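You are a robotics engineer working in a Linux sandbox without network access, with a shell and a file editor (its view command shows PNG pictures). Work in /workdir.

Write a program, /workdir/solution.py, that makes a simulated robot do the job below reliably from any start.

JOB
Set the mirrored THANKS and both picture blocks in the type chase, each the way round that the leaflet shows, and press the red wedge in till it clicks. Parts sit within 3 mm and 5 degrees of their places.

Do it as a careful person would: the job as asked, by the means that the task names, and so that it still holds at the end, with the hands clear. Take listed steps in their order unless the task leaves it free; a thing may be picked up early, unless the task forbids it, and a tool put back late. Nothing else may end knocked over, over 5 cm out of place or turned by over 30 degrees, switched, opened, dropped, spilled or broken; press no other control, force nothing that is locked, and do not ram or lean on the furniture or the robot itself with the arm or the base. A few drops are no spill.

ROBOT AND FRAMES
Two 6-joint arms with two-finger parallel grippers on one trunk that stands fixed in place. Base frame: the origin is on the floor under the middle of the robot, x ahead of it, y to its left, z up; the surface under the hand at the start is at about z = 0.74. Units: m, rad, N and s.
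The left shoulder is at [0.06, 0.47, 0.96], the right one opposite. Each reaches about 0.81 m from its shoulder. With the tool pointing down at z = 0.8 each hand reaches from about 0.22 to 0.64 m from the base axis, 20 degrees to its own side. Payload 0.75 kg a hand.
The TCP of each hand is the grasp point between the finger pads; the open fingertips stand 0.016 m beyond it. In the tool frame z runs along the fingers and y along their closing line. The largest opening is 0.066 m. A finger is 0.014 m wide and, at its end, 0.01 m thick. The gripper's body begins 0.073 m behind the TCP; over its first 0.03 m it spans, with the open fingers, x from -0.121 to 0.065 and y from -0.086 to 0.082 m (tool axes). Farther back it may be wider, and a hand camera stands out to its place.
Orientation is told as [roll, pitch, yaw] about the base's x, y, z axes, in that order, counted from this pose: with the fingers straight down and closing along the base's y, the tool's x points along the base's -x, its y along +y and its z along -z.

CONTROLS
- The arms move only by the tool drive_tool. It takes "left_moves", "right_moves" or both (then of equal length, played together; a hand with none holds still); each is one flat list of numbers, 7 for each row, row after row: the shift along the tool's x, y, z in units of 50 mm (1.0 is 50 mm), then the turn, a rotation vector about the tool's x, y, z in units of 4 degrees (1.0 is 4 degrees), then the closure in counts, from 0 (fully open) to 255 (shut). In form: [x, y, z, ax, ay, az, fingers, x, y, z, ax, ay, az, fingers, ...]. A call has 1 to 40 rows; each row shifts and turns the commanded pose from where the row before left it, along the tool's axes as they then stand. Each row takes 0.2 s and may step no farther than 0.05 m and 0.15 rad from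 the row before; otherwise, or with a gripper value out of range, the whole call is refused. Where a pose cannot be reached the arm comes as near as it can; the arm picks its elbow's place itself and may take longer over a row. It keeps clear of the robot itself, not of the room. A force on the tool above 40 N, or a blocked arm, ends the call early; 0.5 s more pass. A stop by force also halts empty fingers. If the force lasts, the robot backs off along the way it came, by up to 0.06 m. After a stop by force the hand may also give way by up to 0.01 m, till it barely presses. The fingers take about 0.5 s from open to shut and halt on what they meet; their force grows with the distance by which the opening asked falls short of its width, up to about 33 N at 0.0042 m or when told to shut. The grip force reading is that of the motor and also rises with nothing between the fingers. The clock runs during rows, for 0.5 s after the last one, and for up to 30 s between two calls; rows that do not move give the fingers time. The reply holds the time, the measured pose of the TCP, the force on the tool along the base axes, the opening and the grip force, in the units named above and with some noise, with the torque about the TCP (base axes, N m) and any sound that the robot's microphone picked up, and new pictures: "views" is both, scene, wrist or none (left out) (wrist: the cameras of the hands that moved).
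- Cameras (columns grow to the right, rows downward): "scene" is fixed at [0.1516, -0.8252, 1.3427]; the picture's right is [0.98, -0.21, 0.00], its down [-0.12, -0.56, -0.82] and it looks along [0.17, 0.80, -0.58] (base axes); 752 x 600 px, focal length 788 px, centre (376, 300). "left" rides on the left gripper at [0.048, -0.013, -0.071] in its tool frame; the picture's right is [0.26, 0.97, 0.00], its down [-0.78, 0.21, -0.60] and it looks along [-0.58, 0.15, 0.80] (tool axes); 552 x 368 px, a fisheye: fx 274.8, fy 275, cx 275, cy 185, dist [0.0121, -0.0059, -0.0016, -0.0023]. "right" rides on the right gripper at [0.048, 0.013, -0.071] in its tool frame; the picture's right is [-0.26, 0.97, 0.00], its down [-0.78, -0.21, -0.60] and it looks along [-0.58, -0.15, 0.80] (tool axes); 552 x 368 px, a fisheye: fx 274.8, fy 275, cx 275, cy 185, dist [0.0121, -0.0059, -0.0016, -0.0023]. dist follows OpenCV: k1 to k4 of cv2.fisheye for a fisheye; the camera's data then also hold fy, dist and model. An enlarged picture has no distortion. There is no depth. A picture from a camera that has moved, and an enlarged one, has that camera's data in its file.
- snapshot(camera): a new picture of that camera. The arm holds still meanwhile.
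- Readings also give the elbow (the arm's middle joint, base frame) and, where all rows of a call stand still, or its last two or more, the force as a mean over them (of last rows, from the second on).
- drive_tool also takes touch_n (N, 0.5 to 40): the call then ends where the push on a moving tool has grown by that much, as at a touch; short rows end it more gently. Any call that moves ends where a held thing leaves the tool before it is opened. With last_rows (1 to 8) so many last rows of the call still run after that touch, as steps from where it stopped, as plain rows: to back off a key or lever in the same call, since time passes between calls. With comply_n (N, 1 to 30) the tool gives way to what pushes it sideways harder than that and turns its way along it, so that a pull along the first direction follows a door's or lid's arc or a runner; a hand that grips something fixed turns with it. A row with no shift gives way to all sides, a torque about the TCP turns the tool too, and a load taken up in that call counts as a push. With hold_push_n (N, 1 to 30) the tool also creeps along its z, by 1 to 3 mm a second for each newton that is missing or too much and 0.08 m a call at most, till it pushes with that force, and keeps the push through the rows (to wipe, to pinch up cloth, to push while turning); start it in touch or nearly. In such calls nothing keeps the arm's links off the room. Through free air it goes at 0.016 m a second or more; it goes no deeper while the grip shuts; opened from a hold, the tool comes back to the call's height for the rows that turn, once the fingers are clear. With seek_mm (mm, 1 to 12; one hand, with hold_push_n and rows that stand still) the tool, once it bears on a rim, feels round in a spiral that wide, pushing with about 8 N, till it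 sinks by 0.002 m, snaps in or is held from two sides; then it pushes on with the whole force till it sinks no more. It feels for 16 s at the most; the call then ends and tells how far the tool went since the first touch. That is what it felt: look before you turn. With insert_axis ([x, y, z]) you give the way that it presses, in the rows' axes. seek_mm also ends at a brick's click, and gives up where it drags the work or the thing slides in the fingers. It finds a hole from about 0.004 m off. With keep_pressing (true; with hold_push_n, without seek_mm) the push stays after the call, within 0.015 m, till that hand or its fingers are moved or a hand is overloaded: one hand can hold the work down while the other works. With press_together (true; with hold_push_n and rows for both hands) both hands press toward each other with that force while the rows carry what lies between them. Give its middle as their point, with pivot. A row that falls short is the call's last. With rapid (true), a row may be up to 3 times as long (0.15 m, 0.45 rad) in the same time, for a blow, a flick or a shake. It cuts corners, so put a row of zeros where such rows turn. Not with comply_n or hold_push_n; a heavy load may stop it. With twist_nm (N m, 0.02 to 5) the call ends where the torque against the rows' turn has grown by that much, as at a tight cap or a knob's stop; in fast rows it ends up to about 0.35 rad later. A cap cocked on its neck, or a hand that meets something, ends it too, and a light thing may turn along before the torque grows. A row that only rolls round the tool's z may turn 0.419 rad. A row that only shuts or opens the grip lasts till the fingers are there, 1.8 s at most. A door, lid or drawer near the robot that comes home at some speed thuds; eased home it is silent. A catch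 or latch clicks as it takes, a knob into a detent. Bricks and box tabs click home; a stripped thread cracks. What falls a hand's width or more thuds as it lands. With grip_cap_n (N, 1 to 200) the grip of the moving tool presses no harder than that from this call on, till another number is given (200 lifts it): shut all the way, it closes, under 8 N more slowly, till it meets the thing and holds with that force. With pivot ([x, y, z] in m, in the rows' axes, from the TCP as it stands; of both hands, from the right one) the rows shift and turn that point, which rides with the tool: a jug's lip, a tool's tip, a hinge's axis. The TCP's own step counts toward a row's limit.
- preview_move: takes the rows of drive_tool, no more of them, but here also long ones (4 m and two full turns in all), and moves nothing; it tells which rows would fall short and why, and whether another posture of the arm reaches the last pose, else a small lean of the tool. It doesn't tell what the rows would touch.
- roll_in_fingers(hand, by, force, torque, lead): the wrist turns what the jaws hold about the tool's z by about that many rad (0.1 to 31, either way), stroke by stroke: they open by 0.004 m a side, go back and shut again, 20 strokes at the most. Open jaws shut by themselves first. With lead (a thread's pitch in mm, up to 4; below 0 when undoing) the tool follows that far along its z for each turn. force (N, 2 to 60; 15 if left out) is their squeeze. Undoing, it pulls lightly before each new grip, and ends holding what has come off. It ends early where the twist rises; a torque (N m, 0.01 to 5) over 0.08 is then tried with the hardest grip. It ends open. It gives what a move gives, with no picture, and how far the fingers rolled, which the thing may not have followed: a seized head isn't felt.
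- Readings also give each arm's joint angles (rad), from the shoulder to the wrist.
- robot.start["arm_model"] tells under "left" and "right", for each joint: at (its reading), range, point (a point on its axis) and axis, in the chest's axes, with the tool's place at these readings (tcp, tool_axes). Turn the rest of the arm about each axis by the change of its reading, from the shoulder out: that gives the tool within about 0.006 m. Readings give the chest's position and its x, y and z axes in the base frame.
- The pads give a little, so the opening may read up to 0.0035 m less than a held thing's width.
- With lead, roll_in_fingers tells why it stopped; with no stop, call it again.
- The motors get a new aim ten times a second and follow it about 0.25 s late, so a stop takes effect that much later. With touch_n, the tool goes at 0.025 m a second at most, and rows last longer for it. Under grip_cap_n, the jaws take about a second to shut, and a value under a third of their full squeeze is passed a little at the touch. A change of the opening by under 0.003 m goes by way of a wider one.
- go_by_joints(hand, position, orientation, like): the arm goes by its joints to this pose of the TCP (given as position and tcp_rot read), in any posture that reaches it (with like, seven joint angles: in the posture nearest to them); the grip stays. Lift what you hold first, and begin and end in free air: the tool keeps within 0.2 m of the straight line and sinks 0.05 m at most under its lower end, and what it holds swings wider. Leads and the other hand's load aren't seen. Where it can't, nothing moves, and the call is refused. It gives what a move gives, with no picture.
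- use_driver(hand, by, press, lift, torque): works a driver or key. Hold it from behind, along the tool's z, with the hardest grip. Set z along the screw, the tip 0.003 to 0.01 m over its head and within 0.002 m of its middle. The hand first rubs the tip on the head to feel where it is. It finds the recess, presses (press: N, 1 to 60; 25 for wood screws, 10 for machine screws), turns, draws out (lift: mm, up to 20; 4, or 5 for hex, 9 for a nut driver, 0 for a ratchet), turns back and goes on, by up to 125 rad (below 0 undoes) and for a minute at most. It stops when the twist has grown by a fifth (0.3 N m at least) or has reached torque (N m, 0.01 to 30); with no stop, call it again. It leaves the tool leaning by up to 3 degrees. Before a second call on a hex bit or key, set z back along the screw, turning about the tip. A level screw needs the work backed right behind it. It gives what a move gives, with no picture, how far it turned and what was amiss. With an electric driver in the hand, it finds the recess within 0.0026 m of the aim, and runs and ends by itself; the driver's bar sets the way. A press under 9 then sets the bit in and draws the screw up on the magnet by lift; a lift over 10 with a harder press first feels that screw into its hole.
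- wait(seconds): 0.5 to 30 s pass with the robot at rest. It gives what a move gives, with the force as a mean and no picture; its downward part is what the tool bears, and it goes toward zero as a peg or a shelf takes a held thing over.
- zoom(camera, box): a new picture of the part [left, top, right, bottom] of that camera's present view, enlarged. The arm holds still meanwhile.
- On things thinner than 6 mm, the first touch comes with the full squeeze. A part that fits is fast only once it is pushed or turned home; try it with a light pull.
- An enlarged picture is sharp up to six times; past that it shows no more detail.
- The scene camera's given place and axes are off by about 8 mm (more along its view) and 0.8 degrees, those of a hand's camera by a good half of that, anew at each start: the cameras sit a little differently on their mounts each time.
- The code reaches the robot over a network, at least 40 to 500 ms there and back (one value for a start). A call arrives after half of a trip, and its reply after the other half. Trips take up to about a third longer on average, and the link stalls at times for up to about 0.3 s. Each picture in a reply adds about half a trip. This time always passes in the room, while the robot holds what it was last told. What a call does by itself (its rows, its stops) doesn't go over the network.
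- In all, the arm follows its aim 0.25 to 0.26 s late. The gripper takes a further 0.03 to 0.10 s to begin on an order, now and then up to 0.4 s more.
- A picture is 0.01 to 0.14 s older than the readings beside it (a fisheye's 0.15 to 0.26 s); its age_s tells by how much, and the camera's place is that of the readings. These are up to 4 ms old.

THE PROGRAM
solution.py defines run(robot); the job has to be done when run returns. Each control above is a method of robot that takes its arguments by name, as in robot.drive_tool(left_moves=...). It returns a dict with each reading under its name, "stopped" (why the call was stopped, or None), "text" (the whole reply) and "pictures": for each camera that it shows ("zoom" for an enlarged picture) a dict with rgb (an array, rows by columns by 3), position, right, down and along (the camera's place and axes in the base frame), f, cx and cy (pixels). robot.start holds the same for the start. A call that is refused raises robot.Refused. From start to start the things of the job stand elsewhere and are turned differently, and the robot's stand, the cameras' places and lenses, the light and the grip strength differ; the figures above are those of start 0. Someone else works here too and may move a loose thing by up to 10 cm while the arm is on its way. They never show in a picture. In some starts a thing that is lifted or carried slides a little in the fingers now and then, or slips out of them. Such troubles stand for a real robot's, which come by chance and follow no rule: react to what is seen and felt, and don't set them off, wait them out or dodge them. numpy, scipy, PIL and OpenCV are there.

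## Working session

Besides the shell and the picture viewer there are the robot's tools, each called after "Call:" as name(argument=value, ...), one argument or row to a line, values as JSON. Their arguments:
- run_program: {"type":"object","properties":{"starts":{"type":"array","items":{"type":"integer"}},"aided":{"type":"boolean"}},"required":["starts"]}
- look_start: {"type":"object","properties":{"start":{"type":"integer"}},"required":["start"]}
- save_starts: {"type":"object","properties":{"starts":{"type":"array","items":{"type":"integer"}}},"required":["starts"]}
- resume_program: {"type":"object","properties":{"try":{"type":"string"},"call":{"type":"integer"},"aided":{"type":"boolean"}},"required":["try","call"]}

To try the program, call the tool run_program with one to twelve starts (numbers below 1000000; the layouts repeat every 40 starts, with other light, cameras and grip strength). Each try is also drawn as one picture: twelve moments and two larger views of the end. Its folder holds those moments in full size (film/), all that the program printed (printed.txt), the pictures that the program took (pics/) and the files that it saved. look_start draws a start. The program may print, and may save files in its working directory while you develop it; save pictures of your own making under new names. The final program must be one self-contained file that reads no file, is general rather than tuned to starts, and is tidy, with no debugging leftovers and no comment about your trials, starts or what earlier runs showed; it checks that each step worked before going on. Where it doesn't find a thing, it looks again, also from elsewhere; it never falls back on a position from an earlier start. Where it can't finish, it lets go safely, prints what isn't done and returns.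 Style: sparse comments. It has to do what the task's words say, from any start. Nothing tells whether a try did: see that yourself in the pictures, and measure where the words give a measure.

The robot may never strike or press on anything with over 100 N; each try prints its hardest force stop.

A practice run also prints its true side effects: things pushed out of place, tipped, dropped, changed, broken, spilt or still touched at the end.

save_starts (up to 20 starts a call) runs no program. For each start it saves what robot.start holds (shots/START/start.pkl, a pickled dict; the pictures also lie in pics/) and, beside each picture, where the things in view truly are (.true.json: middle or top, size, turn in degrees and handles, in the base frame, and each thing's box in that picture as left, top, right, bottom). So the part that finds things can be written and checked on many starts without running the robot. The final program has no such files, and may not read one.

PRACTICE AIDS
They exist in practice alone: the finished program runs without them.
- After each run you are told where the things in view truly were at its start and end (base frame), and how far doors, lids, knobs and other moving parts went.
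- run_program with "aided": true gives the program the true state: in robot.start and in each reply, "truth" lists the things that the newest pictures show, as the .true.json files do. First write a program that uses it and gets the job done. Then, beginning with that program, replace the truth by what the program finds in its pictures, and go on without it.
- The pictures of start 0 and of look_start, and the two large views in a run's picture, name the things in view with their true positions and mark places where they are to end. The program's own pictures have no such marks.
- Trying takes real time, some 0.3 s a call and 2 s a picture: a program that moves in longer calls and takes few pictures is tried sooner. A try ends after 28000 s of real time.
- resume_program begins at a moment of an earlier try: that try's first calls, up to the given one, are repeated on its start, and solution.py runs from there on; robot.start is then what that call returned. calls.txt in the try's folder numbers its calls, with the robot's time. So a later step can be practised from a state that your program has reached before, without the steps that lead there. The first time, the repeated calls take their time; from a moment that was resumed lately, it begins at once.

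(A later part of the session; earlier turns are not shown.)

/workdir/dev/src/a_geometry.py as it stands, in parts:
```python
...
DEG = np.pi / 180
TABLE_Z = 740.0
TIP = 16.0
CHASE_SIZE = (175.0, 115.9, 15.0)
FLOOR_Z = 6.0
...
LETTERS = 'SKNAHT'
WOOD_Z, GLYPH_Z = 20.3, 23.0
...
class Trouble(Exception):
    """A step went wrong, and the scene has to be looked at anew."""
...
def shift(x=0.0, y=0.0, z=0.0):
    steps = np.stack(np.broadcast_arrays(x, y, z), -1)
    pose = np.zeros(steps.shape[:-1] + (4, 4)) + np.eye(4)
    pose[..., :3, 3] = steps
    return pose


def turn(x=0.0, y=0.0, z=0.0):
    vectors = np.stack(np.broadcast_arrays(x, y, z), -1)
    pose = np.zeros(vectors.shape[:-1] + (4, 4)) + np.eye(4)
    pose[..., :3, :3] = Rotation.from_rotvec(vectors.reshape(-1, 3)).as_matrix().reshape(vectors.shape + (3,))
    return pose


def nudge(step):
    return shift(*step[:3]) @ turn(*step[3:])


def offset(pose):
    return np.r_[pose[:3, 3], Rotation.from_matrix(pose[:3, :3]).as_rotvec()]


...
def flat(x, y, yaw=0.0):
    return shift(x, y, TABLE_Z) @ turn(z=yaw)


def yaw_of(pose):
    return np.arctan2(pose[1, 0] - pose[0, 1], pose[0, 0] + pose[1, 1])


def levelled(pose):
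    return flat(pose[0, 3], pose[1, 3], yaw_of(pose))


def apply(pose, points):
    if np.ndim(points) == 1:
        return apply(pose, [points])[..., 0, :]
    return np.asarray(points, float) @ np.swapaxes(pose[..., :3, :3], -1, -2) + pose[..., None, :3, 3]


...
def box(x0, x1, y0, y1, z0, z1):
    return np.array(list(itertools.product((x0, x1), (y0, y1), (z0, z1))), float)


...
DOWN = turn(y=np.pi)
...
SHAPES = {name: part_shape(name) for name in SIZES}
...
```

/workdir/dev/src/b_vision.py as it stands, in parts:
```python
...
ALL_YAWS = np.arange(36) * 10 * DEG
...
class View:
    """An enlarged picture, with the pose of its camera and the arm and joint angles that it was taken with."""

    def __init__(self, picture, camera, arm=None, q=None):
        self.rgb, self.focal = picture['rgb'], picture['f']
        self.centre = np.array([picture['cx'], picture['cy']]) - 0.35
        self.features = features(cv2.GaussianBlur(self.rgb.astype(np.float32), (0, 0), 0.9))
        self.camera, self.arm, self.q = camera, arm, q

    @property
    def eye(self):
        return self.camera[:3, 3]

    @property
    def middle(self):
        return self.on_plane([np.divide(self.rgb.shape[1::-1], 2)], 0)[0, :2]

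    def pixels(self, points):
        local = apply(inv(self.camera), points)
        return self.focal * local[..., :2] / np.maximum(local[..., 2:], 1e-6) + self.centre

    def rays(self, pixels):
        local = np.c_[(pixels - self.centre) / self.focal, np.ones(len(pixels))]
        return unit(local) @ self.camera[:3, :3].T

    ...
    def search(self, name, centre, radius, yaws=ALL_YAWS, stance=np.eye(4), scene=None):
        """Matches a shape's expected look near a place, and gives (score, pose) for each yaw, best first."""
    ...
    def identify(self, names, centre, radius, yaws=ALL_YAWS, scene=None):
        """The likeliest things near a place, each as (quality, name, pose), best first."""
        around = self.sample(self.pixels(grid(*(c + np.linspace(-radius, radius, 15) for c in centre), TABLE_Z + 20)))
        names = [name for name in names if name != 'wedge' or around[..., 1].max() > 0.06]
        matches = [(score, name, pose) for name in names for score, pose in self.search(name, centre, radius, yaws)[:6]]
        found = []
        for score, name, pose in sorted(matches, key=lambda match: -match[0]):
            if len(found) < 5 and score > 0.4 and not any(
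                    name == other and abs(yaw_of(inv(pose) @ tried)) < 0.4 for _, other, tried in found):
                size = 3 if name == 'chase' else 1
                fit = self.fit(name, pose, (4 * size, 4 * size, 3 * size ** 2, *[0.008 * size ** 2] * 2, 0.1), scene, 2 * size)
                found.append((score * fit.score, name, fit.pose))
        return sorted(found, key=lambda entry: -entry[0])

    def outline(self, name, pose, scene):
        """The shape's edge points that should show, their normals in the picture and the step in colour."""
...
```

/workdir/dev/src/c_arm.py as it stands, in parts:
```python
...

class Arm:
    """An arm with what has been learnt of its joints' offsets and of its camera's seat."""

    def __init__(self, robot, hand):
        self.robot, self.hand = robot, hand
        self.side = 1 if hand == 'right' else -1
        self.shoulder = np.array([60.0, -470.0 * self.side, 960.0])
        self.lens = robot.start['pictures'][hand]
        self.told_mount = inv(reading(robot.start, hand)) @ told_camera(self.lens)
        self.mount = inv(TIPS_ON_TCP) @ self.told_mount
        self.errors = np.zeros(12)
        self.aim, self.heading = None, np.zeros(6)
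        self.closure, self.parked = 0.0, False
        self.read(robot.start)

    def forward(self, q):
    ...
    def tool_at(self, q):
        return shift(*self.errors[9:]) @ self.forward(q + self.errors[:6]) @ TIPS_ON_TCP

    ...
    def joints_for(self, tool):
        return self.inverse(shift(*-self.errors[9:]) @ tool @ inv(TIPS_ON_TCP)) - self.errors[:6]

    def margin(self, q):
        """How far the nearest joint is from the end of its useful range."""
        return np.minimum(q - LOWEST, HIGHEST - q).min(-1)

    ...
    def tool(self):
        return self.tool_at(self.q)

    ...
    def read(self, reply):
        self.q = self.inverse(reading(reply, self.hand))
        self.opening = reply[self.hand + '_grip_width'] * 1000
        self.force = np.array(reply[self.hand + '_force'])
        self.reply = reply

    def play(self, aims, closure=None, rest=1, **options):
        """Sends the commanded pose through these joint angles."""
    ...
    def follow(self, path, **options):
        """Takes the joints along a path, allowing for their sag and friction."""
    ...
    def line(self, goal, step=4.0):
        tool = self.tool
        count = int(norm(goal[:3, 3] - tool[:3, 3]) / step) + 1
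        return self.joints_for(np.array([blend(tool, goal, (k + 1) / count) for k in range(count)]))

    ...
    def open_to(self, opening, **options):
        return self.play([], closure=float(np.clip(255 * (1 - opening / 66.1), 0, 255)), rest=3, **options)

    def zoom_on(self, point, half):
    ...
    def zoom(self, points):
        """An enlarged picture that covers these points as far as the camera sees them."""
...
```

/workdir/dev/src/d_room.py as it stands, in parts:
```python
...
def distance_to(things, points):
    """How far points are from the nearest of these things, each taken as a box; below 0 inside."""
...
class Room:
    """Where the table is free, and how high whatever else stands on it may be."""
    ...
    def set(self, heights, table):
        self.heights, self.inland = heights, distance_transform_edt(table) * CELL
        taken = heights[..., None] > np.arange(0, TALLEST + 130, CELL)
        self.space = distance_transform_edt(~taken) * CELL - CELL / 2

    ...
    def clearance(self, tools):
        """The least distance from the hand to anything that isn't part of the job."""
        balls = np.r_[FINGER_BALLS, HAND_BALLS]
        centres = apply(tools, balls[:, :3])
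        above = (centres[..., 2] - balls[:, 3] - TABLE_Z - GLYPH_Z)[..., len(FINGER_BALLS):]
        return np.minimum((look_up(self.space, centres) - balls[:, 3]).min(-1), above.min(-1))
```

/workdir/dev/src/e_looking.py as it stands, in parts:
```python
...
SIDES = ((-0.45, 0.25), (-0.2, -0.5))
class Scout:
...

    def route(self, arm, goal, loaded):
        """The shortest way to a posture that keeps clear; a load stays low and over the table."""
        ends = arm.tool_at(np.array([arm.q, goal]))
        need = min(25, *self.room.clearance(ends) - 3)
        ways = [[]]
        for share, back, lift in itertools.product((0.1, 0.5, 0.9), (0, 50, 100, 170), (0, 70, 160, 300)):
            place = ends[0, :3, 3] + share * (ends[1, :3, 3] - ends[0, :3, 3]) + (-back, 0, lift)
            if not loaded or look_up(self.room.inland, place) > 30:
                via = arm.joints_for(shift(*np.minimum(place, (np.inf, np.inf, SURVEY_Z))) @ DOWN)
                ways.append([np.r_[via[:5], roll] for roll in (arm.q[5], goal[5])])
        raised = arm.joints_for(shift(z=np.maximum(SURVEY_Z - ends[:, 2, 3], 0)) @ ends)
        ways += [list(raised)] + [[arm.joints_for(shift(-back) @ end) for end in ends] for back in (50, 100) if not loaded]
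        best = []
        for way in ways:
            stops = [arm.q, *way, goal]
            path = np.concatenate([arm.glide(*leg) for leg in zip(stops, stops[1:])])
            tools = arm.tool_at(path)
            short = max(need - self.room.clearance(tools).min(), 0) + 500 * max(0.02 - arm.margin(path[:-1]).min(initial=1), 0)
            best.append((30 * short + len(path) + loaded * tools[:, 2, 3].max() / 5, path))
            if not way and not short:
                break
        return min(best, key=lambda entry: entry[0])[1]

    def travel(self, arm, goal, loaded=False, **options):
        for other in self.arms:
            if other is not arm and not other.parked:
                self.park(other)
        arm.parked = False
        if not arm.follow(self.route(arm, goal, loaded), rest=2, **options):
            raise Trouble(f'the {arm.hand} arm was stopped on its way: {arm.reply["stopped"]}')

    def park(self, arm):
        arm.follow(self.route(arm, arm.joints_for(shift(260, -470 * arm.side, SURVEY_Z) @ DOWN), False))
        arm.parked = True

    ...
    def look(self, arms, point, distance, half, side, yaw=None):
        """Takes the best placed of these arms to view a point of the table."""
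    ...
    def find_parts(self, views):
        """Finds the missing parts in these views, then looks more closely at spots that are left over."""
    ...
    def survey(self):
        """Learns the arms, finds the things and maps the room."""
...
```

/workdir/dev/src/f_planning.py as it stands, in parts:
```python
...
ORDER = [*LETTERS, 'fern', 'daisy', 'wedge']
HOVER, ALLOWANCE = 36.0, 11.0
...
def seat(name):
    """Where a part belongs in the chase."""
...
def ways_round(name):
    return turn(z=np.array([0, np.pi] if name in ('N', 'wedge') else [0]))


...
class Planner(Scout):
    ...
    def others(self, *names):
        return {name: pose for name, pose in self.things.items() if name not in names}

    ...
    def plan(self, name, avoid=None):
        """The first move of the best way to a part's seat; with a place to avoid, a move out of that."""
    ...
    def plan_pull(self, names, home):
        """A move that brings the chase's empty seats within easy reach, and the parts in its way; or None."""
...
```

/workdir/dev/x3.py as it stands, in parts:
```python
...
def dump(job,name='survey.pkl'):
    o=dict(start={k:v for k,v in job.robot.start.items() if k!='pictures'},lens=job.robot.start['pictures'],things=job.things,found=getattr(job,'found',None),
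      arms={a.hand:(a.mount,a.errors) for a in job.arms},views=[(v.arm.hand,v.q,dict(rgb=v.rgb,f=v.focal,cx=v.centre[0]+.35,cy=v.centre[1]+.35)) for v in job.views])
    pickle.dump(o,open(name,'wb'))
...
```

```bash
cd /workdir && cat dev/src/f_planning.py && cat dev/sv.py dev/x3.py dev/t18.py dev/lib.py dev/build.sh
```

```text
# ---------------------------------------------------------------- planning

ORDER = [*LETTERS, 'fern', 'daisy', 'wedge']
HOVER, ALLOWANCE = 36.0, 11.0
TILTS = np.array([-45, -35, -25, -12, 0, 10, 18, 26, 33]) * DEG
SKEWS = np.array([0, -18, 18]) * DEG
RELAY_COST = 1.2

Grasp = namedtuple('Grasp', 'arm pose width quarter tilt')
Move = namedtuple('Move', 'cost name grasp skew to')


def pinch(x, y, z, quarter, tilt):
    """The tool's pose in a thing's frame, with the fingertips' lower corners at this point."""
    return shift(x, y, z + 5 * abs(np.sin(tilt))) @ turn(z=quarter * 90 * DEG) @ DOWN @ turn(y=tilt) @ shift(z=-TIP)


def seat(name):
    """Where a part belongs in the chase."""
    x0, x1, y0, y1 = POCKETS.get(name, POCKETS['row'])
    if name in POCKETS:
        x = (x0 + x1) / 2
    elif name == 'wedge':
        x = x1 - SIZES[name][0] / 2 - 0.5
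    else:
        x = x0 + sum(SIZES[letter][0] for letter in LETTERS[:LETTERS.index(name)]) + SIZES[name][0] / 2
    return shift(x, (y0 + y1) / 2, FLOOR_Z)


def ways_round(name):
    return turn(z=np.array([0, np.pi] if name in ('N', 'wedge') else [0]))


def finger_points(opening):
    ends = np.array([finger_corners(side, opening) for side in (1, -1)]).reshape(2, 2, 4, 3)
    rings = np.concatenate([ends[:, 0] + (ends[:, 1] - ends[:, 0]) * s / 75 for s in (0, 6, 12, 18, 26, 36)])
    return np.concatenate([rings, (rings[:, :2] + rings[:, 2:]) / 2], axis=1).reshape(-1, 3)


class Planner(Scout):
    """Chooses hands and grasps, and where to set a part down when no one grasp will do."""

    def __init__(self, robot):
        super().__init__(robot)
        self.setbacks = Counter()

    def others(self, *names):
        return {name: pose for name, pose in self.things.items() if name not in names}

    def grasps(self, name):
        return [Grasp(arm, pinch(0, 0, 12.5 if name == 'wedge' else 10.5, quarter, tilt), width, quarter, tilt)
                for quarter, width in enumerate(SIZES[name][1::-1] * 2) if width < 55
                for arm in self.arms for tilt in TILTS]

    def strain(self, grasps, poses):
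        """How awkward each grasp is with the thing at each pose, for the joints and for the room."""
        costs = []
        for grasp in grasps:
            tools = shift(z=[[0], [HOVER]]) @ poses @ grasp.pose
            margin = grasp.arm.margin(grasp.arm.joints_for(tools)).min(0)
            clearance = np.full(len(poses), -np.inf)
            clearance[margin > 0.05] = self.room.clearance(tools[:, margin > 0.05]).min(0)
            cost = 0.6 * np.maximum(1.25 - margin / 0.2, 0) ** 2 + np.maximum(1 - clearance / 18, 0) ** 2
            costs.append(np.where(clearance > -10, cost + 0.4 * (grasp.tilt / 0.6 - 0.15) ** 2, np.inf))
        return np.array(costs)

    def pick_costs(self, name, grasps, poses):
        costs = self.strain(grasps, poses)
        for row, grasp in zip(costs, grasps):
            points = apply(poses @ grasp.pose, finger_points(grasp.width + ALLOWANCE))
            row += 2 * np.maximum(1 - distance_to(self.others(name), points).min(-1) / 4, 0) ** 2
            row += self.setbacks[name, grasp.arm, grasp.quarter] * 0.4
        return costs

    def seat_costs(self, name, grasps, chases):
        costs = np.min([self.strain(grasps, chases @ seat(name) @ way) for way in ways_round(name)], axis=0)
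        unfit = np.array([grasp.quarter % 2 == 1 or grasp.tilt < -15 * DEG for grasp in grasps])
        return np.where(unfit[:, None], np.inf, 1.5 * costs)

    def free_places(self, name, avoid):
        """Poses on the table with room round them for a part and the fingers."""
        cells = CELLS[::7, ::7].reshape(-1, 3)
        room = np.minimum(distance_to({**self.others(name), **avoid}, cells + (0, 0, 8)), look_up(self.room.inland, cells))
        if avoid:
            room = np.minimum(room, distance_to(self.others(name), cells + (0, 0, 8)))
        room -= norm(SIZES[name][:2]) / 2
        keep = (room > 10) & (abs(cells[:, 1]) < 330) & (cells[:, 0] < 600)
        poses = flat(cells[keep, :1], cells[keep, 1:2], np.arange(12) * 30 * DEG).reshape(-1, 4, 4)
        return poses, np.repeat(np.maximum(1 - room[keep] / 30, 0) + abs(cells[keep, 1]) / 2000, 12)

    def plan(self, name, avoid=None):
        """The first move of the best way to a part's seat; with a place to avoid, a move out of that."""
        grasps = self.grasps(name)
        picks = self.pick_costs(name, grasps, self.things[name] @ turn(z=SKEWS)) + (SKEWS != 0) * 1.5
        skews, picks = SKEWS[picks.argmin(1)], picks.min(1)
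        seats = self.seat_costs(name, grasps, (avoid or self.things)['chase'][None])[:, 0]
        best = (picks + seats).argmin()
        move = Move(np.inf if avoid else picks[best] + seats[best], name, grasps[best], skews[best], None)
        extra = RELAY_COST * (2 if name == 'wedge' else 1)
        places, crowding = self.free_places(name, avoid or {}) if move.cost > extra + seats.min() else ([], [])
        if len(places):
            costs, onward = self.strain(grasps, places), seats
            for _ in range(3):
                rest = (costs + onward[:, None]).min(0) + crowding + extra
                onward = np.minimum(seats, (costs + rest).min(1))
            totals = picks[:, None] + costs + rest + norm((places - self.things[name])[:, :2, 3], axis=1) / 2000
            best, place = np.unravel_index(totals.argmin(), totals.shape)
            if totals.min() < move.cost:
                move = Move(totals.min(), name, grasps[best], skews[best], places[place])
        return move

    def plan_pull(self, names, home):
        """A move that brings the chase's empty seats within easy reach, and the parts in its way; or None."""
        chase = self.things['chase']
        steps = grid(np.arange(-132, 45, 11.0), np.arange(-132, 133, 11.0), 0).reshape(-1, 3)
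        steps = steps[np.argsort(norm(steps, axis=1))]
        chases = shift(*steps.T) @ chase

        def trouble(poses):
            return sum(np.minimum(self.seat_costs(name, self.grasps(name), poses).min(0), 30) for name in names)

        staying = trouble(chases[:1])[0]
        if staying < 0.3 * len(names) + 1:
            return None, []
        bars = [(-20, (POCKETS['row'][2] - CHASE_SIZE[1] / 2) / 2, 16.5), (-10, 0, 20.8),
                (-10, (POCKETS['fern'][3] + CHASE_SIZE[1] / 2) / 2, 14.4)]
        grasps = [Grasp(arm, pinch(x, y, FLOOR_Z + 3, quarter, tilt), width, quarter, tilt) for x, y, width in bars
                  for arm in self.arms for quarter in (0, 2) for tilt in TILTS]
        pulls = self.pick_costs('chase', grasps, chases[:1]) + self.strain(grasps, chases) / 3
        pulls += abs(np.cross([chase[:3, :3] @ apply(grasp.pose, (0, 0, TIP)) for grasp in grasps],
                              steps[:, None])[..., 2].T) / 3000
        astray = norm((chases - home)[:, :2, 3], axis=1)
        totals = trouble(chases) + pulls.min(0) / 2 + 1 + astray / 100 + 4 * (astray > 45)
        totals[look_up(self.room.inland, footprint('chase', chases)).min(-1) < 4] = np.inf
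        swept = shift(*(steps.T[..., None] * (0.33, 0.66, 1))) @ chase
        blocking = {name: gap('chase', swept, {name: self.things[name]}).min(-1) < 4
                    for name in names if name in self.things}
        totals += RELAY_COST * sum(blocking.values())
        best = totals.argmin()
        if best == 0 or totals[best] > staying:
            return None, []
        move = Move(totals[best], 'chase', grasps[pulls[:, best].argmin()], 0.0, chases[best])
        return move, [name for name, blocks in blocking.items() if blocks[best]]
exec(open('/workdir/dev/lib.py').read())
from lay import layout
class R: pass
def restore(folder,cls=None,carve=True):
    o=pickle.load(open(folder+'/survey.pkl','rb')); r=R(); r.start={**o['start'],'pictures':o['lens']}; j=(cls or Scout)(r); A={a.hand:a for a in j.arms}
    for a in j.arms: a.mount,a.errors=o['arms'][a.hand]; a.q=a.joints_for(shift(260,-470*a.side,1070)@DOWN); a.parked=True
    j.things=o['things']; j.found=o['found']
    j.views=[View(p,A[h].camera_at(q),A[h],q) for h,q,p in o['views']]
    if carve: j.room.carve(j.views,j.things)
    s=int(folder.split('start')[1].strip('/')); T=layout(s%40)
    return j,{key(n):truepose(t) for n,t in T.items() if key(n) in SHAPES}

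import pickle,time
def dump(job,name='survey.pkl'):
    o=dict(start={k:v for k,v in job.robot.start.items() if k!='pictures'},lens=job.robot.start['pictures'],things=job.things,found=getattr(job,'found',None),
      arms={a.hand:(a.mount,a.errors) for a in job.arms},views=[(v.arm.hand,v.q,dict(rgb=v.rgb,f=v.focal,cx=v.centre[0]+.35,cy=v.centre[1]+.35)) for v in job.views])
    pickle.dump(o,open(name,'wb'))
def run(robot):
    job=Scout(robot); job.survey(); dump(job)
    print({n:round(float(max(q for q,m,p in job.found if m==n)),2) for n in job.things if n!='chase'},round(time.process_time()))
exec(open('/workdir/dev/sv.py').read())
def d(m): 
    g=m.grasp; return '%s %.1f %s q%d t%d%s%s'%(m.name,m.cost,g.arm.hand[0],g.quarter,round(g.tilt/DEG),' skew' if m.skew else '',' ->%d,%d'%tuple(m.to[:2,3]) if m.to is not None else '')
for run in sorted(glob.glob('runs/017*')):
    j,T=restore(run,Planner); D=j.things['chase']@inv(T['chase']); t0=time.time()
    for n in j.missing: j.things[n]=D@T[n]
    home=j.things['chase']; print(run,home[:2,3],'seats',np.array([j.seat_costs(n,j.grasps(n),home[None]).min() for n in ORDER]))
    m,B=j.plan_pull(ORDER,home)
    if m:
        print('  pull',d(m),(m.to-home)[:2,3],B,m.grasp.width,np.array([j.seat_costs(n,j.grasps(n),m.to[None]).min() for n in ORDER]))
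        for n in B: r=j.plan(n,{'chase':m.to}); print('  clear',d(r)); j.things[n]=r.to
        j.things['chase']=m.to
    out=[]
    for n in ORDER:
        for k in range(4):
            r=j.plan(n); out.append(d(r))
            if r.to is None: break
            j.things[n]=r.to
        j.things[n]=j.things['chase']@seat(n)
    print('  ',' | '.join(out),round(time.time()-t0))
import sys,pickle,json,time,glob; sys.path.insert(0,'/workdir/dev')
for _f in sorted(glob.glob('/workdir/dev/src/*.py')): exec(compile(open(_f).read(),_f,'exec'))
from common import save,grid as mosaic,load
np.set_printoptions(precision=2,suppress=True,linewidth=200)
def campose(z):
    T=np.eye(4); u,_,vt=np.linalg.svd(np.array([z['right'],z['down'],z['along']],float).T); T[:3,:3]=u@vt; T[:3,3]=np.array(z['position'])*1000; return T
def key(n): return n.split()[1].upper() if 'letter' in n else 'wedge' if 'wedge' in n else 'chase' if 'chase' in n else n.split()[0] if 'block' in n else n
def truepose(t): return flat(t['centre'][0]*1000,t['centre'][1]*1000,t['yaw']*DEG)
def draw(v,items,scene={},k=1):
    im=cv2.resize(v.rgb,None,fx=k,fy=k,interpolation=cv2.INTER_CUBIC)
    for n,p in items.items():
        l=v.outline(n,p,{**scene,**items})[0]
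        for u in v.pixels(apply(p,l)): cv2.circle(im,(int(((u[0]+.5)*k-.5)*8),int(((u[1]+.5)*k-.5)*8)),6,(0,255,0),-1,cv2.LINE_AA,3)
    return im
#!/bin/bash
# usage: build.sh [extra files appended]
cd /workdir; cat dev/src/*.py "$@" > solution.py; python -m py_compile solution.py && wc -l solution.py
```

```bash
cd /workdir && cat dev/harness.py dev/x1.py; cat runs/017_start1/printed.txt | head -60
```

```text
import pickle
np.set_printoptions(precision=2,suppress=True,linewidth=200)
def key(n): return n.split()[1].upper() if 'letter' in n else 'wedge' if 'wedge' in n else 'chase' if 'chase' in n else n.split()[0] if 'block' in n else n
def truepose(t): return flat(t['centre'][0]*1000,t['centre'][1]*1000,t['yaw']*DEG)
def show(p): return offset(p)*[1,1,1,57.3,57.3,57.3]
def draw(v,items,scene={}):
    im=v.rgb.copy()
    for n,p in items.items():
        l=v.outline(n,p,{**scene,**items})[0]
        for u in v.pixels(apply(p,l)): cv2.circle(im,(int(u[0]*8),int(u[1]*8)),6,(0,255,0),-1,cv2.LINE_AA,3)
    return im
NPIC=[0]
def keep(tag,v,items={},scene={}):
    NPIC[0]+=1; cv2.imwrite(f'd{NPIC[0]:03d}_{tag}.jpg',draw(v,items,scene)[...,::-1])
def widefit(v,n,g,r,slack,reach=6,scene=None):
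    F=[v.fit(n,shift(a,b,0)@g,slack,scene,reach=reach,anchor=g) for a in r for b in r]
    f=max(F,key=lambda f:f.score*min(1,f.count/80)); return v.fit(n,f.pose,slack,scene,reach=1.5,anchor=g)
def park(a): return shift(300,-470*a.side,1080)@DOWN
def setup(robot):
    T={key(t['name']):truepose(t) for t in robot.start['truth'] if key(t['name']) in SHAPES}
    arms=[Arm(robot,h) for h in ('right','left')]
    for a in arms: a.jump(park(a))
    S=[]; chase=T['chase']
    for a in arms:
        guess=chase; first=True
        for y in (-200,-100,0,-300):
            a.follow([a.joints_for(shift(260,y*a.side,1010)@DOWN)],rest=3)
            f=a.find_fingertips(); print(a.hand,'tips',round(f.score,2),f.count,show(f.pose))
            if f.score>.5: break
        for yaw,lean in ((.8,(0,0)),(-.5,(.2,0)),(2.2,(.3,-.3)),(1.4,(-.1,-.3)),(.2,(.4,-.2)),(3,(.3,-.2))):
            for k in np.arange(0,.8,.1):
                d=unit(chase[:2,3]-a.shoulder[:2]); l=np.array([lean[0]*a.side,lean[1]])+k*np.array([d[1],-d[0]])
                for dist in range(250,600,20):
                    p=a.looking_at(chase[:3,3],dist,yaw*a.side,l)
                    if p[2,3]>TABLE_Z+270: break
                q=a.joints_for(p)
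                if a.margin(q)>.05: break
            else: continue
            a.follow([q],rest=3)
            v=a.zoom(apply(guess,box(-110,110,-80,80,0,15)))
            f=widefit(v,'chase',guess,(-21,-7,7,21) if first else (-10,0,10),(30,30,30,.1,.1,.1),reach=10); first=False
            if f.score>.5: S.append((a,a.q,inv(v.camera)@f.pose)); guess=f.pose
        a.follow([a.joints_for(park(a))])
    c=calibrate(S,chase); print('chase',show(inv(chase)@c))
    for a in arms: print(a.hand,a.errors[:9]/DEG,a.errors[9:])
    print('rms',np.sqrt(np.mean([show(inv(c)@a.camera_at(q)@s)**2 for a,q,s in S],0)),len(S))
    T['chase']=c
    return arms,T

def grasp(flip,tilt,z=10.5,x=0):
    return shift(x,0,z+5*abs(np.sin(tilt)))@turn(z=flip*np.pi)@DOWN@turn(y=tilt)@shift(z=-TIP)
def glide(a,goal,**kw):
    q1=a.joints_for(goal); t0=a.tool; n=int(max(norm(goal[:3,3]-t0[:3,3])/25,abs(q1-a.q).max()/.1))+1; path=[]
    for k in range(1,n+1):
        s=k/n; z=unit(t0[:3,2]*(1-s)+goal[:3,2]*s); p=np.eye(4); x=unit(np.cross([0,1,0],z)); p[:3,:3]=np.c_[x,np.cross(z,x),z]
        p[:3,3]=apply(t0,(-2.5,0,0))*(1-s)+apply(goal,(-2.5,0,0))*s
        q=a.joints_for(p@TIPS_ON_TCP); q[5]=a.q[5]*(1-s)+q1[5]*s; path.append(q)
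    return a.follow(path,**kw)
def place_of(n):
    if n in POCKETS: p=POCKETS[n]; return shift((p[0]+p[1])/2,(p[2]+p[3])/2,FLOOR_Z)
    r=POCKETS['row']; o=list(LETTERS)+['wedge']
    return shift(r[0]+sum(SIZES[m][0] for m in o[:o.index(n)])+SIZES[n][0]/2,(r[2]+r[3])/2,FLOOR_Z)
def region(p,n,m): x,y,z=SIZES[n]; return apply(p,box(-x/2-m,x/2+m,-y/2-m,y/2+m,0,23))
def tr(a,n):
    t=[t for t in a.reply.get('truth',[]) if key(t['name'])==n]
    return [(t[0]['centre'],t[0]['yaw'],t[0]['tilt'])] if t else None
def pick(a,n,T,G):
    hover=shift(z=35)@T[n]@G
    up=a.tool.copy(); up[2,3]=max(up[2,3],hover[2,3]+20); a.follow(a.line(up,15),rest=0)
    glide(a,shift(z=30)@hover,closure=255*(1-43/66.1)); a.follow(a.line(hover,10),rest=2)
    for k in range(2):
        v=a.zoom(region(T[n],n,15)); sc={**T,**a.fingers}
        f=widefit(v,n,T[n],(-6,0,6),(10,10,2,.005,.005,.1),reach=4,scene=sc); print(n,'seen',round(f.score,2),f.count,show(inv(T[n])@f.pose))
        keep('hover',v,{n:f.pose},sc); T[n]=f.pose
        if f.score>.5: break
    goal=T[n]@G
    a.follow(a.line(shift(z=16)@goal,8)); a.follow(a.line(goal)); print(' at',show(inv(goal)@a.tool),a.trim(goal,within=.8,tries=2))
    a.play([],closure=255,rest=4); print(' shut',a.opening,a.reply[a.hand+'_grasp_force'],a.force,show(inv(goal)@a.tool))
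    held=inv(a.tool)@T[n]; held[1,3]=0; T.pop(n)
    a.follow(a.line(shift(z=35)@a.tool,8),rest=2)
    return inhand(a,n,held,T)[0]
def inhand(a,n,held,T,m=4):
    v=a.zoom(region(a.tool@held,n,m)); sc={**T,**a.fingers}
    f=v.fit(n,a.tool@held,(3,1,2,.01,.08,.01),sc); keep('held',v,{n:f.pose},sc)
    print(' held',round(f.score,2),f.count,show(inv(a.tool@held)@f.pose),a.opening)
    return inv(a.tool)@f.pose,v
def lookc(a,n,held,T,rel):
    held,v=inhand(a,n,held,T,m=28); sc={**T,**a.fingers,n:a.tool@held}
    f=v.fit('chase',T['chase'],(5,5,2,.004,.004,.03),sc); keep('chase',v,{'chase':f.pose},sc)
    print(' chase',round(f.score,2),f.count,show(inv(T['chase'])@f.pose)); 
    for m in rel: T[m]=f.pose@rel[m]
    T['chase']=f.pose
    return held
def run(robot):
    arms,T=setup(robot); a=arms[0]; rel={}
    for n in ('S','K','daisy','A'):
        opts=[]
        for flip in (0,1):
            for tilt in (15,10,20,0):
                G=grasp(flip,tilt*DEG); m=min(a.margin(a.joints_for(p@G)) for p in (T[n],T['chase']@place_of(n)))
                if m>.1: opts.append(G)
        G=opts[0]; held=pick(a,n,T,G)
        P=place_of(n)@shift(x=0 if n in POCKETS else 4)
        glide(a,T['chase']@P@shift(z=30)@inv(held)); a.follow(a.line(T['chase']@P@shift(z=14)@inv(held)),rest=2)
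        held=lookc(a,n,held,T,rel); err=lambda:show(inv(T['chase']@P)@a.tool@held)
        print(' before',err()); pt=held[:3,3]
        for k in range(4): a.trim(T['chase']@P@shift(z=11)@inv(held),pt,within=.3,tries=1); print(' trim',err(),a.force)
        held=lookc(a,n,held,T,rel); print(' seen',err())
        for z in (9,7,5,3,1,-1):
            a.follow(a.line(T['chase']@P@shift(z=z)@inv(held),1.)); print(' down',z,err(),a.force,a.reply['stopped'])
        held=lookc(a,n,held,T,rel); print(' seen',err())
        if n in LETTERS:
            for x in (-2,-4,-6):
                a.follow(a.line(T['chase']@P@shift(x,0,1)@inv(held),1.)); print(' slide',x,err(),a.force)
        T[n]=a.tool@held
        a.open_to(38); a.follow(a.line(shift(z=40)@a.tool,6),rest=2)
        v=a.zoom(apply(T['chase'],box(-80,80,-50,50,15,15))); sc={**T,**a.fingers}
        c=v.fit('chase',T['chase'],(5,5,2,.004,.004,.03),sc); f=v.fit(n,T[n],(5,5,5,.1,.1,.1),sc); keep('after',v,{n:f.pose,'chase':c.pose},sc)
        print(' RESULT',c.score,f.score,show(inv(c.pose@place_of(n))@f.pose),show(inv(T['chase'])@c.pose)); rel[n]=inv(c.pose)@f.pose; T[n]=f.pose; T['chase']=c.pose
{'N': 0.75, 'H': 0.72, 'wedge': 0.71, 'daisy': 0.71, 'T': 0.68, 'fern': 0.67, 'K': 0.67, 'S': 0.65, 'A': 0.64} 188
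```

View /workdir/start0/pics/000_scene.png

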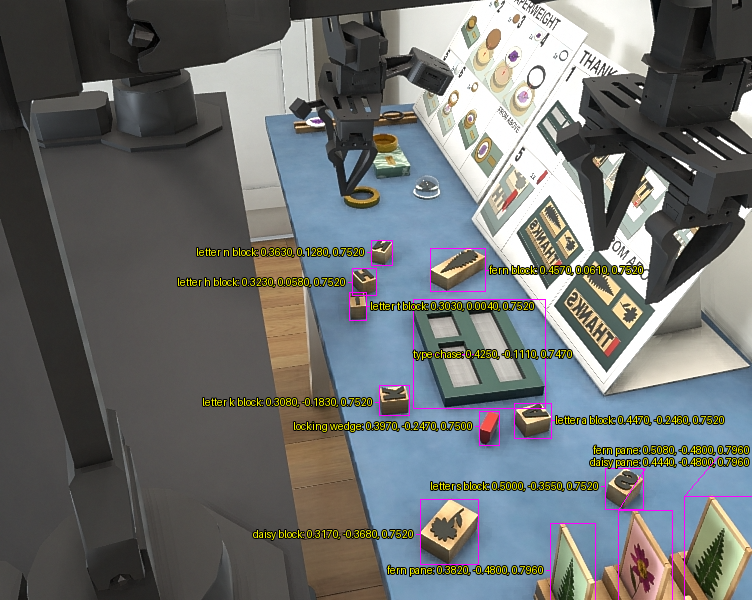

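```bash
cd /workdir && cp -r dev/src dev/src_old2 && python - <<'E'
import re
def sub(f,a,b):
    s=open(f).read(); assert s.count(a)==1,(f,a,s.count(a)); open(f,'w').write(s.replace(a,b))
sub('dev/src/c_arm.py',"""        self.closure, self.parked = 0.0, False
""","""        self.closure, self.parked = 0.0, False
        self.load, self.held = None, None
""")
sub('dev/src/c_arm.py',"""    @property
    def fingers(self):
        return {side: self.tool @ shift(y=side * self.opening / 2) for side in (1, -1)}
""","""    @property
    def part(self):
        return self.tool @ self.held

    @property
    def fingers(self):
        return {side: self.tool @ shift(y=side * self.opening / 2) for side in (1, -1)}
""")
sub('dev/src/c_arm.py',"""        return self.play([], closure=float(np.clip(255 * (1 - opening / 66.1), 0, 255)), rest=3, **options)
""","""        return self.play([], closure=closure_for(opening), rest=3, **options)
""")
sub('dev/src/c_arm.py',"""class Arm:
""","""def closure_for(opening):
    return float(np.clip(255 * (1 - opening / 66.1), 0, 255))


class Arm:
""")
sub('dev/src/b_vision.py',"""        matches = [(score, name, pose) for name in names for score, pose in self.search(name, centre, radius, yaws)[:6]]
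""","""        matches = [(score, name, pose) for name in names
                   for score, pose in self.search(name, centre, radius, yaws, scene=scene)[:6]]
""")
sub('dev/src/e_looking.py','''    def route(self, arm, goal, loaded):
        """The shortest way to a posture that keeps clear; a load stays low and over the table."""
        ends = arm.tool_at(np.array([arm.q, goal]))
        need = min(25, *self.room.clearance(ends) - 3)
        ways = [[]]
        for share, back, lift in itertools.product((0.1, 0.5, 0.9), (0, 50, 100, 170), (0, 70, 160, 300)):
''','''    def route(self, arm, goal):
        """The shortest way to a posture that keeps clear; a load stays low and over the table."""
        ends, loaded = arm.tool_at(np.array([arm.q, goal])), bool(arm.load)
        lowest = apply(arm.held, SHAPES[arm.load].corners) if loaded else box(-5, 5, -35, 35, TIP, TIP)
        need = min(25, *self.room.clearance(ends) - 3)
        floor = min(TABLE_Z + FLOOR_Z + GLYPH_Z + 8, apply(ends, lowest)[..., 2].min() - 1)
        ways = [[]]
        for share, back, lift in itertools.product((0.1, 0.5, 0.9), (0, 50, 100, 170), (0, 25, 70, 160, 300)):
''')
sub('dev/src/e_looking.py','''            short = max(need - self.room.clearance(tools).min(), 0) + 500 * max(0.02 - arm.margin(path[:-1]).min(initial=1), 0)
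''','''            short = np.maximum([need - self.room.clearance(tools).min(), floor - apply(tools, lowest)[..., 2].min(),
                                500 * (0.02 - arm.margin(path[:-1]).min(initial=1))], 0).sum()
''')
sub('dev/src/e_looking.py','def travel(self, arm, goal, loaded=False, **options):','def travel(self, arm, goal, **options):')
sub('dev/src/e_looking.py','self.route(arm, goal, loaded), rest=2','self.route(arm, goal), rest=2')
sub('dev/src/e_looking.py','@ DOWN), False))','@ DOWN)))')
sub('dev/src/f_planning.py','''        if avoid:
            room = np.minimum(room, distance_to(self.others(name), cells + (0, 0, 8)))
''','''        room = np.minimum(room, distance_to(self.others(name), cells + (0, 0, 8)))
''')
sub('dev/src/f_planning.py','''distance_to({**self.others(name), **avoid}, cells + (0, 0, 8)), look_up''','''distance_to(avoid, cells + (0, 0, 8)), look_up''')
E
cat > dev/src/g_job.py <<'E'


# ---------------------------------------------------------------- the job

CARRY, RIM = 41.0, CHASE_SIZE[2] - FLOOR_Z
CHASE_SLACK = (5, 5, 2, 0.004, 0.004, 0.03)


def surroundings(name, pose, margin):
    low, high = SHAPES[name].bounds
    return apply(pose, box(low[0] - margin, high[0] + margin, low[1] - margin, high[1] + margin, low[2], high[2]))


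def misplacement(name, pose):
    """How a pose in the chase's frame differs from the part's place there."""
    return min((offset(inv(seat(name)) @ pose @ way) for way in ways_round(name)), key=lambda miss: norm(miss[3:]))


def in_place(name, pose):
    miss = misplacement(name, pose)
    return norm(miss[:2]) < 2.0 and miss[2] < 2.2 and norm(miss[3:]) < 3.5 * DEG


class Job(Planner):
    """Moves the parts, checking each step with the hand's camera."""

    def __init__(self, robot):
        super().__init__(robot)
        self.seated, self.clicked = {}, False
        self.home, self.pull_due = None, True

    def scene(self, arm):
        return {**self.things, **arm.fingers, **({arm.load: arm.part} if arm.load else {})}

    def go(self, arm, goal, step=4.0, **options):
        if not arm.follow(arm.line(goal, step), **options):
            raise Trouble(f'the {arm.hand} hand was stopped: {arm.reply["stopped"]}')

    def refit(self, view, name, guess, slack, scene, steps, anchor=None):
        """Fits a thing where it is expected and, if that is poor, from these steps away."""
        anchor = guess if anchor is None else anchor
        fit = view.fit(name, guess, slack, scene, anchor=anchor)
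        if fit.score < 0.6:
            fits = [view.fit(name, guess @ nudge(step), slack, scene, anchor=anchor) for step in steps]
            fit = max(fit, *fits, key=lambda fit: fit.score * min(fit.count, 80))
        return fit

    def see_chase(self, view):
        """Follows the chase, and the parts in it, to where this view has it."""
        chase = self.things['chase']
        steps = [(x, y, 0, 0, 0, 0) for x in (-6, 0, 6) for y in (-6, 0, 6) if x or y]
        fit = self.refit(view, 'chase', chase, CHASE_SLACK, self.scene(view.arm), steps, levelled(chase))
        if fit.score < 0.35:
            raise Trouble('the chase is not where it was')
        self.things.update({name: fit.pose @ pose for name, pose in self.seated.items()}, chase=fit.pose)

    def see_load(self, view):
        """Measures how the part sits between the fingers."""
        arm = view.arm
        closing, across, along = arm.held[1, :3], arm.held[0, :3], arm.held[2, :3]
        slack = (*3 - 2 * abs(closing), *0.01 + 0.07 * abs(closing))
        steps = [(*x * across + z * along, *closing * angle)
                 for x, z, angle in itertools.product((-5, 0, 5), (0, 5), (-0.2, 0, 0.2))]
        fit = self.refit(view, arm.load, arm.part, slack, self.scene(arm), steps)
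        if fit.score < 0.35:
            raise Trouble(f'the {arm.load} does not sit in the fingers as expected')
        arm.held = inv(arm.tool) @ fit.pose

    def see_part(self, arm, name):
        """Looks for a part under the hand."""
        pose, scene = self.things.pop(name), self.scene(arm)
        view = arm.zoom(surroundings(name, pose, 18))
        yaws = yaw_of(pose) + np.array([-8, 0, 8, 172, 180, 188]) * DEG
        found = view.identify([name], pose[:2, 3], 14, yaws, scene)
        if not found or found[0][0] < 0.25:
            raise Trouble(f'the {name} is not where it was')
        seen = found[0][2]
        self.things[name] = min(seen @ ways_round(name), key=lambda way: abs(yaw_of(inv(pose) @ way)))

    def take_hold(self, move):
        """Grips a thing; tells False if the closer look calls for a new plan."""
        name, grasp, arm = move.name, move.grasp, move.grasp.arm
        planned = self.things[name]
        self.travel(arm, arm.joints_for(shift(z=HOVER) @ planned @ turn(z=move.skew) @ grasp.pose),
                    closure=closure_for(grasp.width + ALLOWANCE))
        if name == 'chase':
            self.see_chase(arm.zoom(surroundings(name, planned, 5)))
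        else:
            self.see_part(arm, name)
        if abs(yaw_of(inv(planned) @ self.things[name])) > 0.2:
            return False
        pose = self.things[name] @ turn(z=move.skew)
        self.go(arm, shift(z=17) @ pose @ grasp.pose, 8)
        self.go(arm, pose @ grasp.pose)
        arm.open_to(0)
        arm.play([])
        if abs(arm.opening + 1 - grasp.width) > 2.5:
            self.setbacks[name, arm, grasp.quarter] += 1
            raise Trouble(f'the fingers did not close on the sides of the {name}')
        if name != 'chase':
            arm.load, arm.held = name, inv(grasp.pose)
            arm.held[[0, 2], 3] = (inv(arm.tool) @ pose)[[0, 2], 3]
            del self.things[name]
            self.go(arm, shift(z=TABLE_Z + CARRY - arm.part[2, 3]) @ arm.tool, 8)
        return True

    def let_go(self, arm):
        if arm.load:
            self.things[arm.load], arm.load = arm.part, None
        arm.open_to(arm.opening + 9)
        self.go(arm, shift(z=CARRY) @ arm.tool, 6, rest=2)

    def lower(self, arm, goal):
        """Feels the way down to a pose for the load, and tells how far above it that stays."""
        heights = [(inv(goal) @ arm.part)[2, 3]]
        while heights[-1] > 0 and (len(heights) < 4 or heights[-1] < heights[-4] - 1.2):
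            self.go(arm, goal @ shift(z=max(heights[-1] - 3, -2)) @ inv(arm.held), 1.5)
            heights.append((inv(goal) @ arm.part)[2, 3])
        return heights[-1]

    def set_down(self, arm, pose):
        name = arm.load
        self.travel(arm, arm.joints_for(shift(z=CARRY) @ pose @ inv(arm.held)))
        self.see_load(arm.zoom(surroundings(name, arm.part, 8)))
        self.go(arm, shift(z=6) @ pose @ inv(arm.held))
        if self.lower(arm, shift(z=-3) @ pose) > 11:
            raise Trouble(f'something is in the way of the {name}')
        self.let_go(arm)
        self.things[name] = levelled(self.things[name])

    def pull(self, move):
        arm, step = move.grasp.arm, (move.to - self.things['chase'])[:2, 3]
        if self.take_hold(move):
            self.go(arm, shift(*step) @ arm.tool, 5)
            self.things['chase'] = shift(*step) @ self.things['chase']
            self.let_go(arm)
            self.see_chase(arm.zoom(surroundings('chase', self.things['chase'], 5)))

    def insert(self, arm):
        """Lowers the load into its pocket; a letter goes in a little to the side and is slid home."""
        name = arm.load
        place = max(seat(name) @ ways_round(name),
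                    key=lambda place: min(arm.margin(arm.joints_for(self.things['chase'] @ place @ inv(arm.held))), 0.3)
                    + min(self.room.clearance(self.things['chase'] @ place @ inv(arm.held)), 25) / 60)
        entry = shift(x=4 * (name in LETTERS)) @ place

        def hover(height):
            self.go(arm, self.things['chase'] @ entry @ shift(z=height) @ inv(arm.held), rest=2)
            view = arm.zoom(surroundings(name, arm.part, 32))
            self.see_load(view)
            self.see_chase(view)

        self.travel(arm, arm.joints_for(self.things['chase'] @ entry @ shift(z=CARRY - FLOOR_Z) @ inv(arm.held)))
        hover(CARRY - FLOOR_Z - 5)
        for _ in range(5):
            hover(RIM + 4)
            if self.lower(arm, self.things['chase'] @ entry) < RIM - 4:
                break
        else:
            raise Trouble(f'the {name} does not go into its pocket')
        if name in LETTERS:
            for x in (2, 0, -2):
                self.go(arm, self.things['chase'] @ shift(x, 0, 0.5) @ place @ inv(arm.held), 1)
        if name == 'wedge':
            self.press(arm, self.things['chase'] @ place @ inv(arm.held))
        self.let_go(arm)
        self.check(arm, name)

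    def press(self, arm, goal):
        for depth in range(2, 40, 3):
            arm.follow(arm.line(shift(z=-depth) @ goal, 2))
            self.clicked |= 'click' in arm.reply['text']
            if self.clicked or arm.reply['stopped']:
                break

    def check(self, arm, name):
        """Looks whether a part has come to sit in its place."""
        view = arm.zoom(surroundings(name, self.things[name], 40))
        self.see_chase(view)
        steps = [(x, 0, z, 0, 0, 0) for x in (-4, 0, 4) for z in (0, 5)]
        fit = self.refit(view, name, self.things[name], (4, 4, 3, 0.05, 0.05, 0.05), self.scene(arm), steps)
        self.things[name] = fit.pose
        pose = inv(self.things['chase']) @ fit.pose
        if fit.score < 0.35 or not in_place(name, pose):
            raise Trouble(f'the {name} does not sit in its place')
        self.seated[name] = pose

    def look_round(self, centre):
        views = [self.look(self.arms, centre, 330, 160, side) for side in SIDES]
        self.find_parts([view for view in views if view])

    def carry_out(self, move):
        if move.cost == np.inf:
            raise Trouble(f'no hand can bring the {move.name} to its place')
        if self.take_hold(move):
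            if move.to is None:
                self.insert(move.grasp.arm)
            else:
                self.set_down(move.grasp.arm, move.to)

    def step(self):
        """Does the next thing that is due."""
        names = [name for name in ORDER if name not in self.seated]
        if self.pull_due:
            move, blocking = self.plan_pull(names, self.home)
            if blocking:
                return self.carry_out(self.plan(blocking[0], {'chase': move.to}))
            self.pull_due = False
            if move:
                return self.pull(move)
        self.carry_out(self.plan(names[0]))

    def recover(self, known):
        for arm in self.arms:
            if arm.load and arm.opening > 5:
                self.go(arm, shift(z=max(TABLE_Z + CARRY - arm.part[2, 3], 0)) @ arm.tool, 6)
                self.set_down(arm, levelled(known[arm.load]))
            elif arm.tool[2, 3] < TABLE_Z + CARRY + TIP:
                arm.load = None
                self.let_go(arm)
            arm.load = None
        for name in self.missing:
            if name in known:
                self.look_round(known[name][:2, 3])

    def work(self):
        self.survey()
        self.home = self.things['chase']
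        self.finish()

    def finish(self):
        troubles = 0
        while len(self.seated) < len(ORDER) and troubles < 5:
            known = dict(self.things)
            try:
                self.step()
            except Trouble as trouble:
                print(f'Looking again: {trouble}.')
                troubles += 1
                self.recover(known)
        for arm in self.arms:
            self.park(arm)


def run(robot):
    Job(robot).work()
E
cat > dev/log.py <<'E'


# ================================================================ development logging
import pickle, time, os, traceback, base64, zlib
np.set_printoptions(precision=2,suppress=True,linewidth=200)
def key(n): return n.split()[1].upper() if 'letter' in n else 'wedge' if 'wedge' in n else 'chase' if 'chase' in n else n.split()[0] if 'block' in n else n
def show(p): return ' '.join('%.1f'%v for v in offset(p)*[1,1,1,57.3,57.3,57.3])
LOG=open('log.txt','w'); CALLS=[0]; NV=[0]; TRUTH={}
def log(*a): print('[%d]'%CALLS[0],*a,file=LOG,flush=True)
class Spy:
    def __init__(s,r): s.r=r; s.start=r.start; s.Refused=r.Refused
    def __getattr__(s,n):
        f=getattr(s.r,n)
        def g(**k):
            o=f(**k); CALLS[0]+=1
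            for t in o.get('truth') or []: TRUTH[key(t['name'])]=t
            extra={k:v for k,v in o.items() if not k.startswith(('left_','right_','chest')) and k not in('clock','text','pictures','truth','stopped')}
            if o.get('stopped') or extra: log('   REPLY',o.get('stopped'),extra)
            elif any(w in o['text'] for w in ('click','thud','sound')): log('   TEXT',o['text'])
            return o
        return g
def draw(v,items,scene={}):
    im=v.rgb.copy()
    for n,p in items.items():
        l=v.outline(n,p,{**scene,**items})[0]
        for u in v.pixels(apply(p,l)): cv2.circle(im,(int(u[0]*8),int(u[1]*8)),6,(0,255,0),-1,cv2.LINE_AA,3)
    return im
def pack(v): return (v.arm.hand,v.q,v.camera,dict(rgb=cv2.imencode('.png',v.rgb)[1],f=v.focal,cx=v.centre[0]+.35,cy=v.centre[1]+.35))
def keep(tag,v,**k):
    NV[0]+=1; os.makedirs('d',exist_ok=True); pickle.dump(dict(view=pack(v),truth=dict(TRUTH),**k),open('d/%04d_%s.pkl'%(CALLS[0],tag),'wb'))
def wrap(cls,name):
    def deco(f):
        old=getattr(cls,name); setattr(cls,name,lambda self,*a,**k:f(old,self,*a,**k))
    return deco
@wrap(Job,'refit')
def _(old,j,view,name,guess,slack,scene,steps,anchor=None):
    f=old(j,view,name,guess,slack,scene,steps,anchor); log('  fit',name,'%.2f'%f.score,f.count,'moved',show(inv(guess)@f.pose))
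    keep('fit_'+name,view,name=name,guess=guess,slack=slack,scene=scene,anchor=anchor,fit=tuple(f)); return f
@wrap(View,'identify')
def _(old,v,names,centre,radius,yaws=ALL_YAWS,scene=None):
    f=old(v,names,centre,radius,yaws,scene)
    if names!=['chase']: log('  identify',np.round(centre),[(n,round(float(q),2),round(yaw_of(p)/DEG)) for q,n,p in f[:3]],show(inv(flat(*centre,yaw_of(f[0][2])))@f[0][2]) if f else '')
    if scene: keep('id_'+names[0],v,names=names,centre=centre,radius=radius,yaws=yaws,scene=scene,found=f)
    return f
@wrap(Job,'take_hold')
def _(old,j,m):
    g=m.grasp; log('MOVE %s %.1f %s q%d t%d%s%s'%(m.name,m.cost,g.arm.hand[0],g.quarter,round(g.tilt/DEG),' skew' if m.skew else '',' ->%d,%d'%tuple(m.to[:2,3]) if m.to is not None else ''),'from',np.round(j.things[m.name][:2,3]),'cpu',round(time.process_time()))
    try: return old(j,m)
    finally: log('  opening %.1f'%g.arm.opening,show(g.pose@g.arm.held) if g.arm.load else '')
@wrap(Job,'lower')
def _(old,j,arm,goal):
    go=j.go
    def spy(a,*r,**k): go(a,*r,**k); log('    down',show(inv(goal)@a.part),a.force)
    j.go=spy; log('    from',show(inv(goal)@arm.part),arm.force)
    try: return old(j,arm,goal)
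    finally: del j.go
@wrap(Job,'press')
def _(old,j,arm,goal):
    fo=arm.follow
    def spy(*r,**k): o=fo(*r,**k); log('    press',show(inv(goal)@arm.tool),arm.force,arm.opening); return o
    arm.follow=spy
    try: return old(j,arm,goal)
    finally: del arm.follow
@wrap(Job,'check')
def _(old,j,arm,name):
    try: return old(j,arm,name)
    finally:
        if name in j.things and 'chase' in j.things: log('  RESULT',name,misplacement(name,inv(j.things['chase'])@j.things[name])*[1,1,1,57.3,57.3,57.3])
def state(j):
    return dict(job={k:v for k,v in j.__dict__.items() if k not in('robot','arms','room','views','setbacks')},room=(j.room.heights.astype(np.float16),j.room.inland>0),
      arms=[{k:({a:(b if a!='rgb' else b.shape) for a,b in v.items()} if k=='lens' else {a:b for a,b in v.items() if a not in('pictures','truth')} if k=='reply' else v) for k,v in a.__dict__.items() if k!='robot'} for a in j.arms],calls=CALLS[0])
def revive(o,robot):
    j=Job.__new__(Job); j.__dict__.update(o['job']); j.robot=robot; j.setbacks=Counter(); j.views=[None]; j.room=Room(); j.room.set(o['room'][0].astype(float),o['room'][1]); j.arms=[]
    for d in o['arms']:
        a=Arm.__new__(Arm); a.__dict__.update(d); a.robot=robot; a.lens['rgb']=np.zeros(a.lens['rgb'],np.uint8); j.arms.append(a)
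    CALLS[0]=o['calls']; return j
@wrap(Job,'step')
def _(old,j):
    os.makedirs('s',exist_ok=True); pickle.dump(state(j),open('s/%04d.pkl'%CALLS[0],'wb'))
    try: return old(j)
    except Trouble as t: log('TROUBLE',t); raise
@wrap(Job,'survey')
def _(old,j):
    try: old(j)
    finally: log('surveyed, missing',j.missing,'cpu',round(time.process_time()))
RESUME=None
_run=run
def run(robot):
    try:
        if RESUME: revive(pickle.loads(zlib.decompress(base64.b64decode(RESUME))),Spy(robot)).finish()
        else: _run(Spy(robot))
    except Exception: log(traceback.format_exc()); print(traceback.format_exc()[-600:])
    log('END cpu',round(time.process_time()))
E
cat > dev/resume.sh <<'E'
#!/bin/bash
# usage: resume.sh runs/NNN_startS/s/CALL.pkl [extras]
cd /workdir; f=$1; shift
python -c "
import base64,zlib;print('RESUME=',base64.b64encode(zlib.compress(open('$f','rb').read())))" > /tmp/resume_state.py
dev/build.sh dev/log.py /tmp/resume_state.py "$@"
E
chmod +x dev/resume.sh; dev/build.sh dev/log.py
```

```text
1389 solution.py
```

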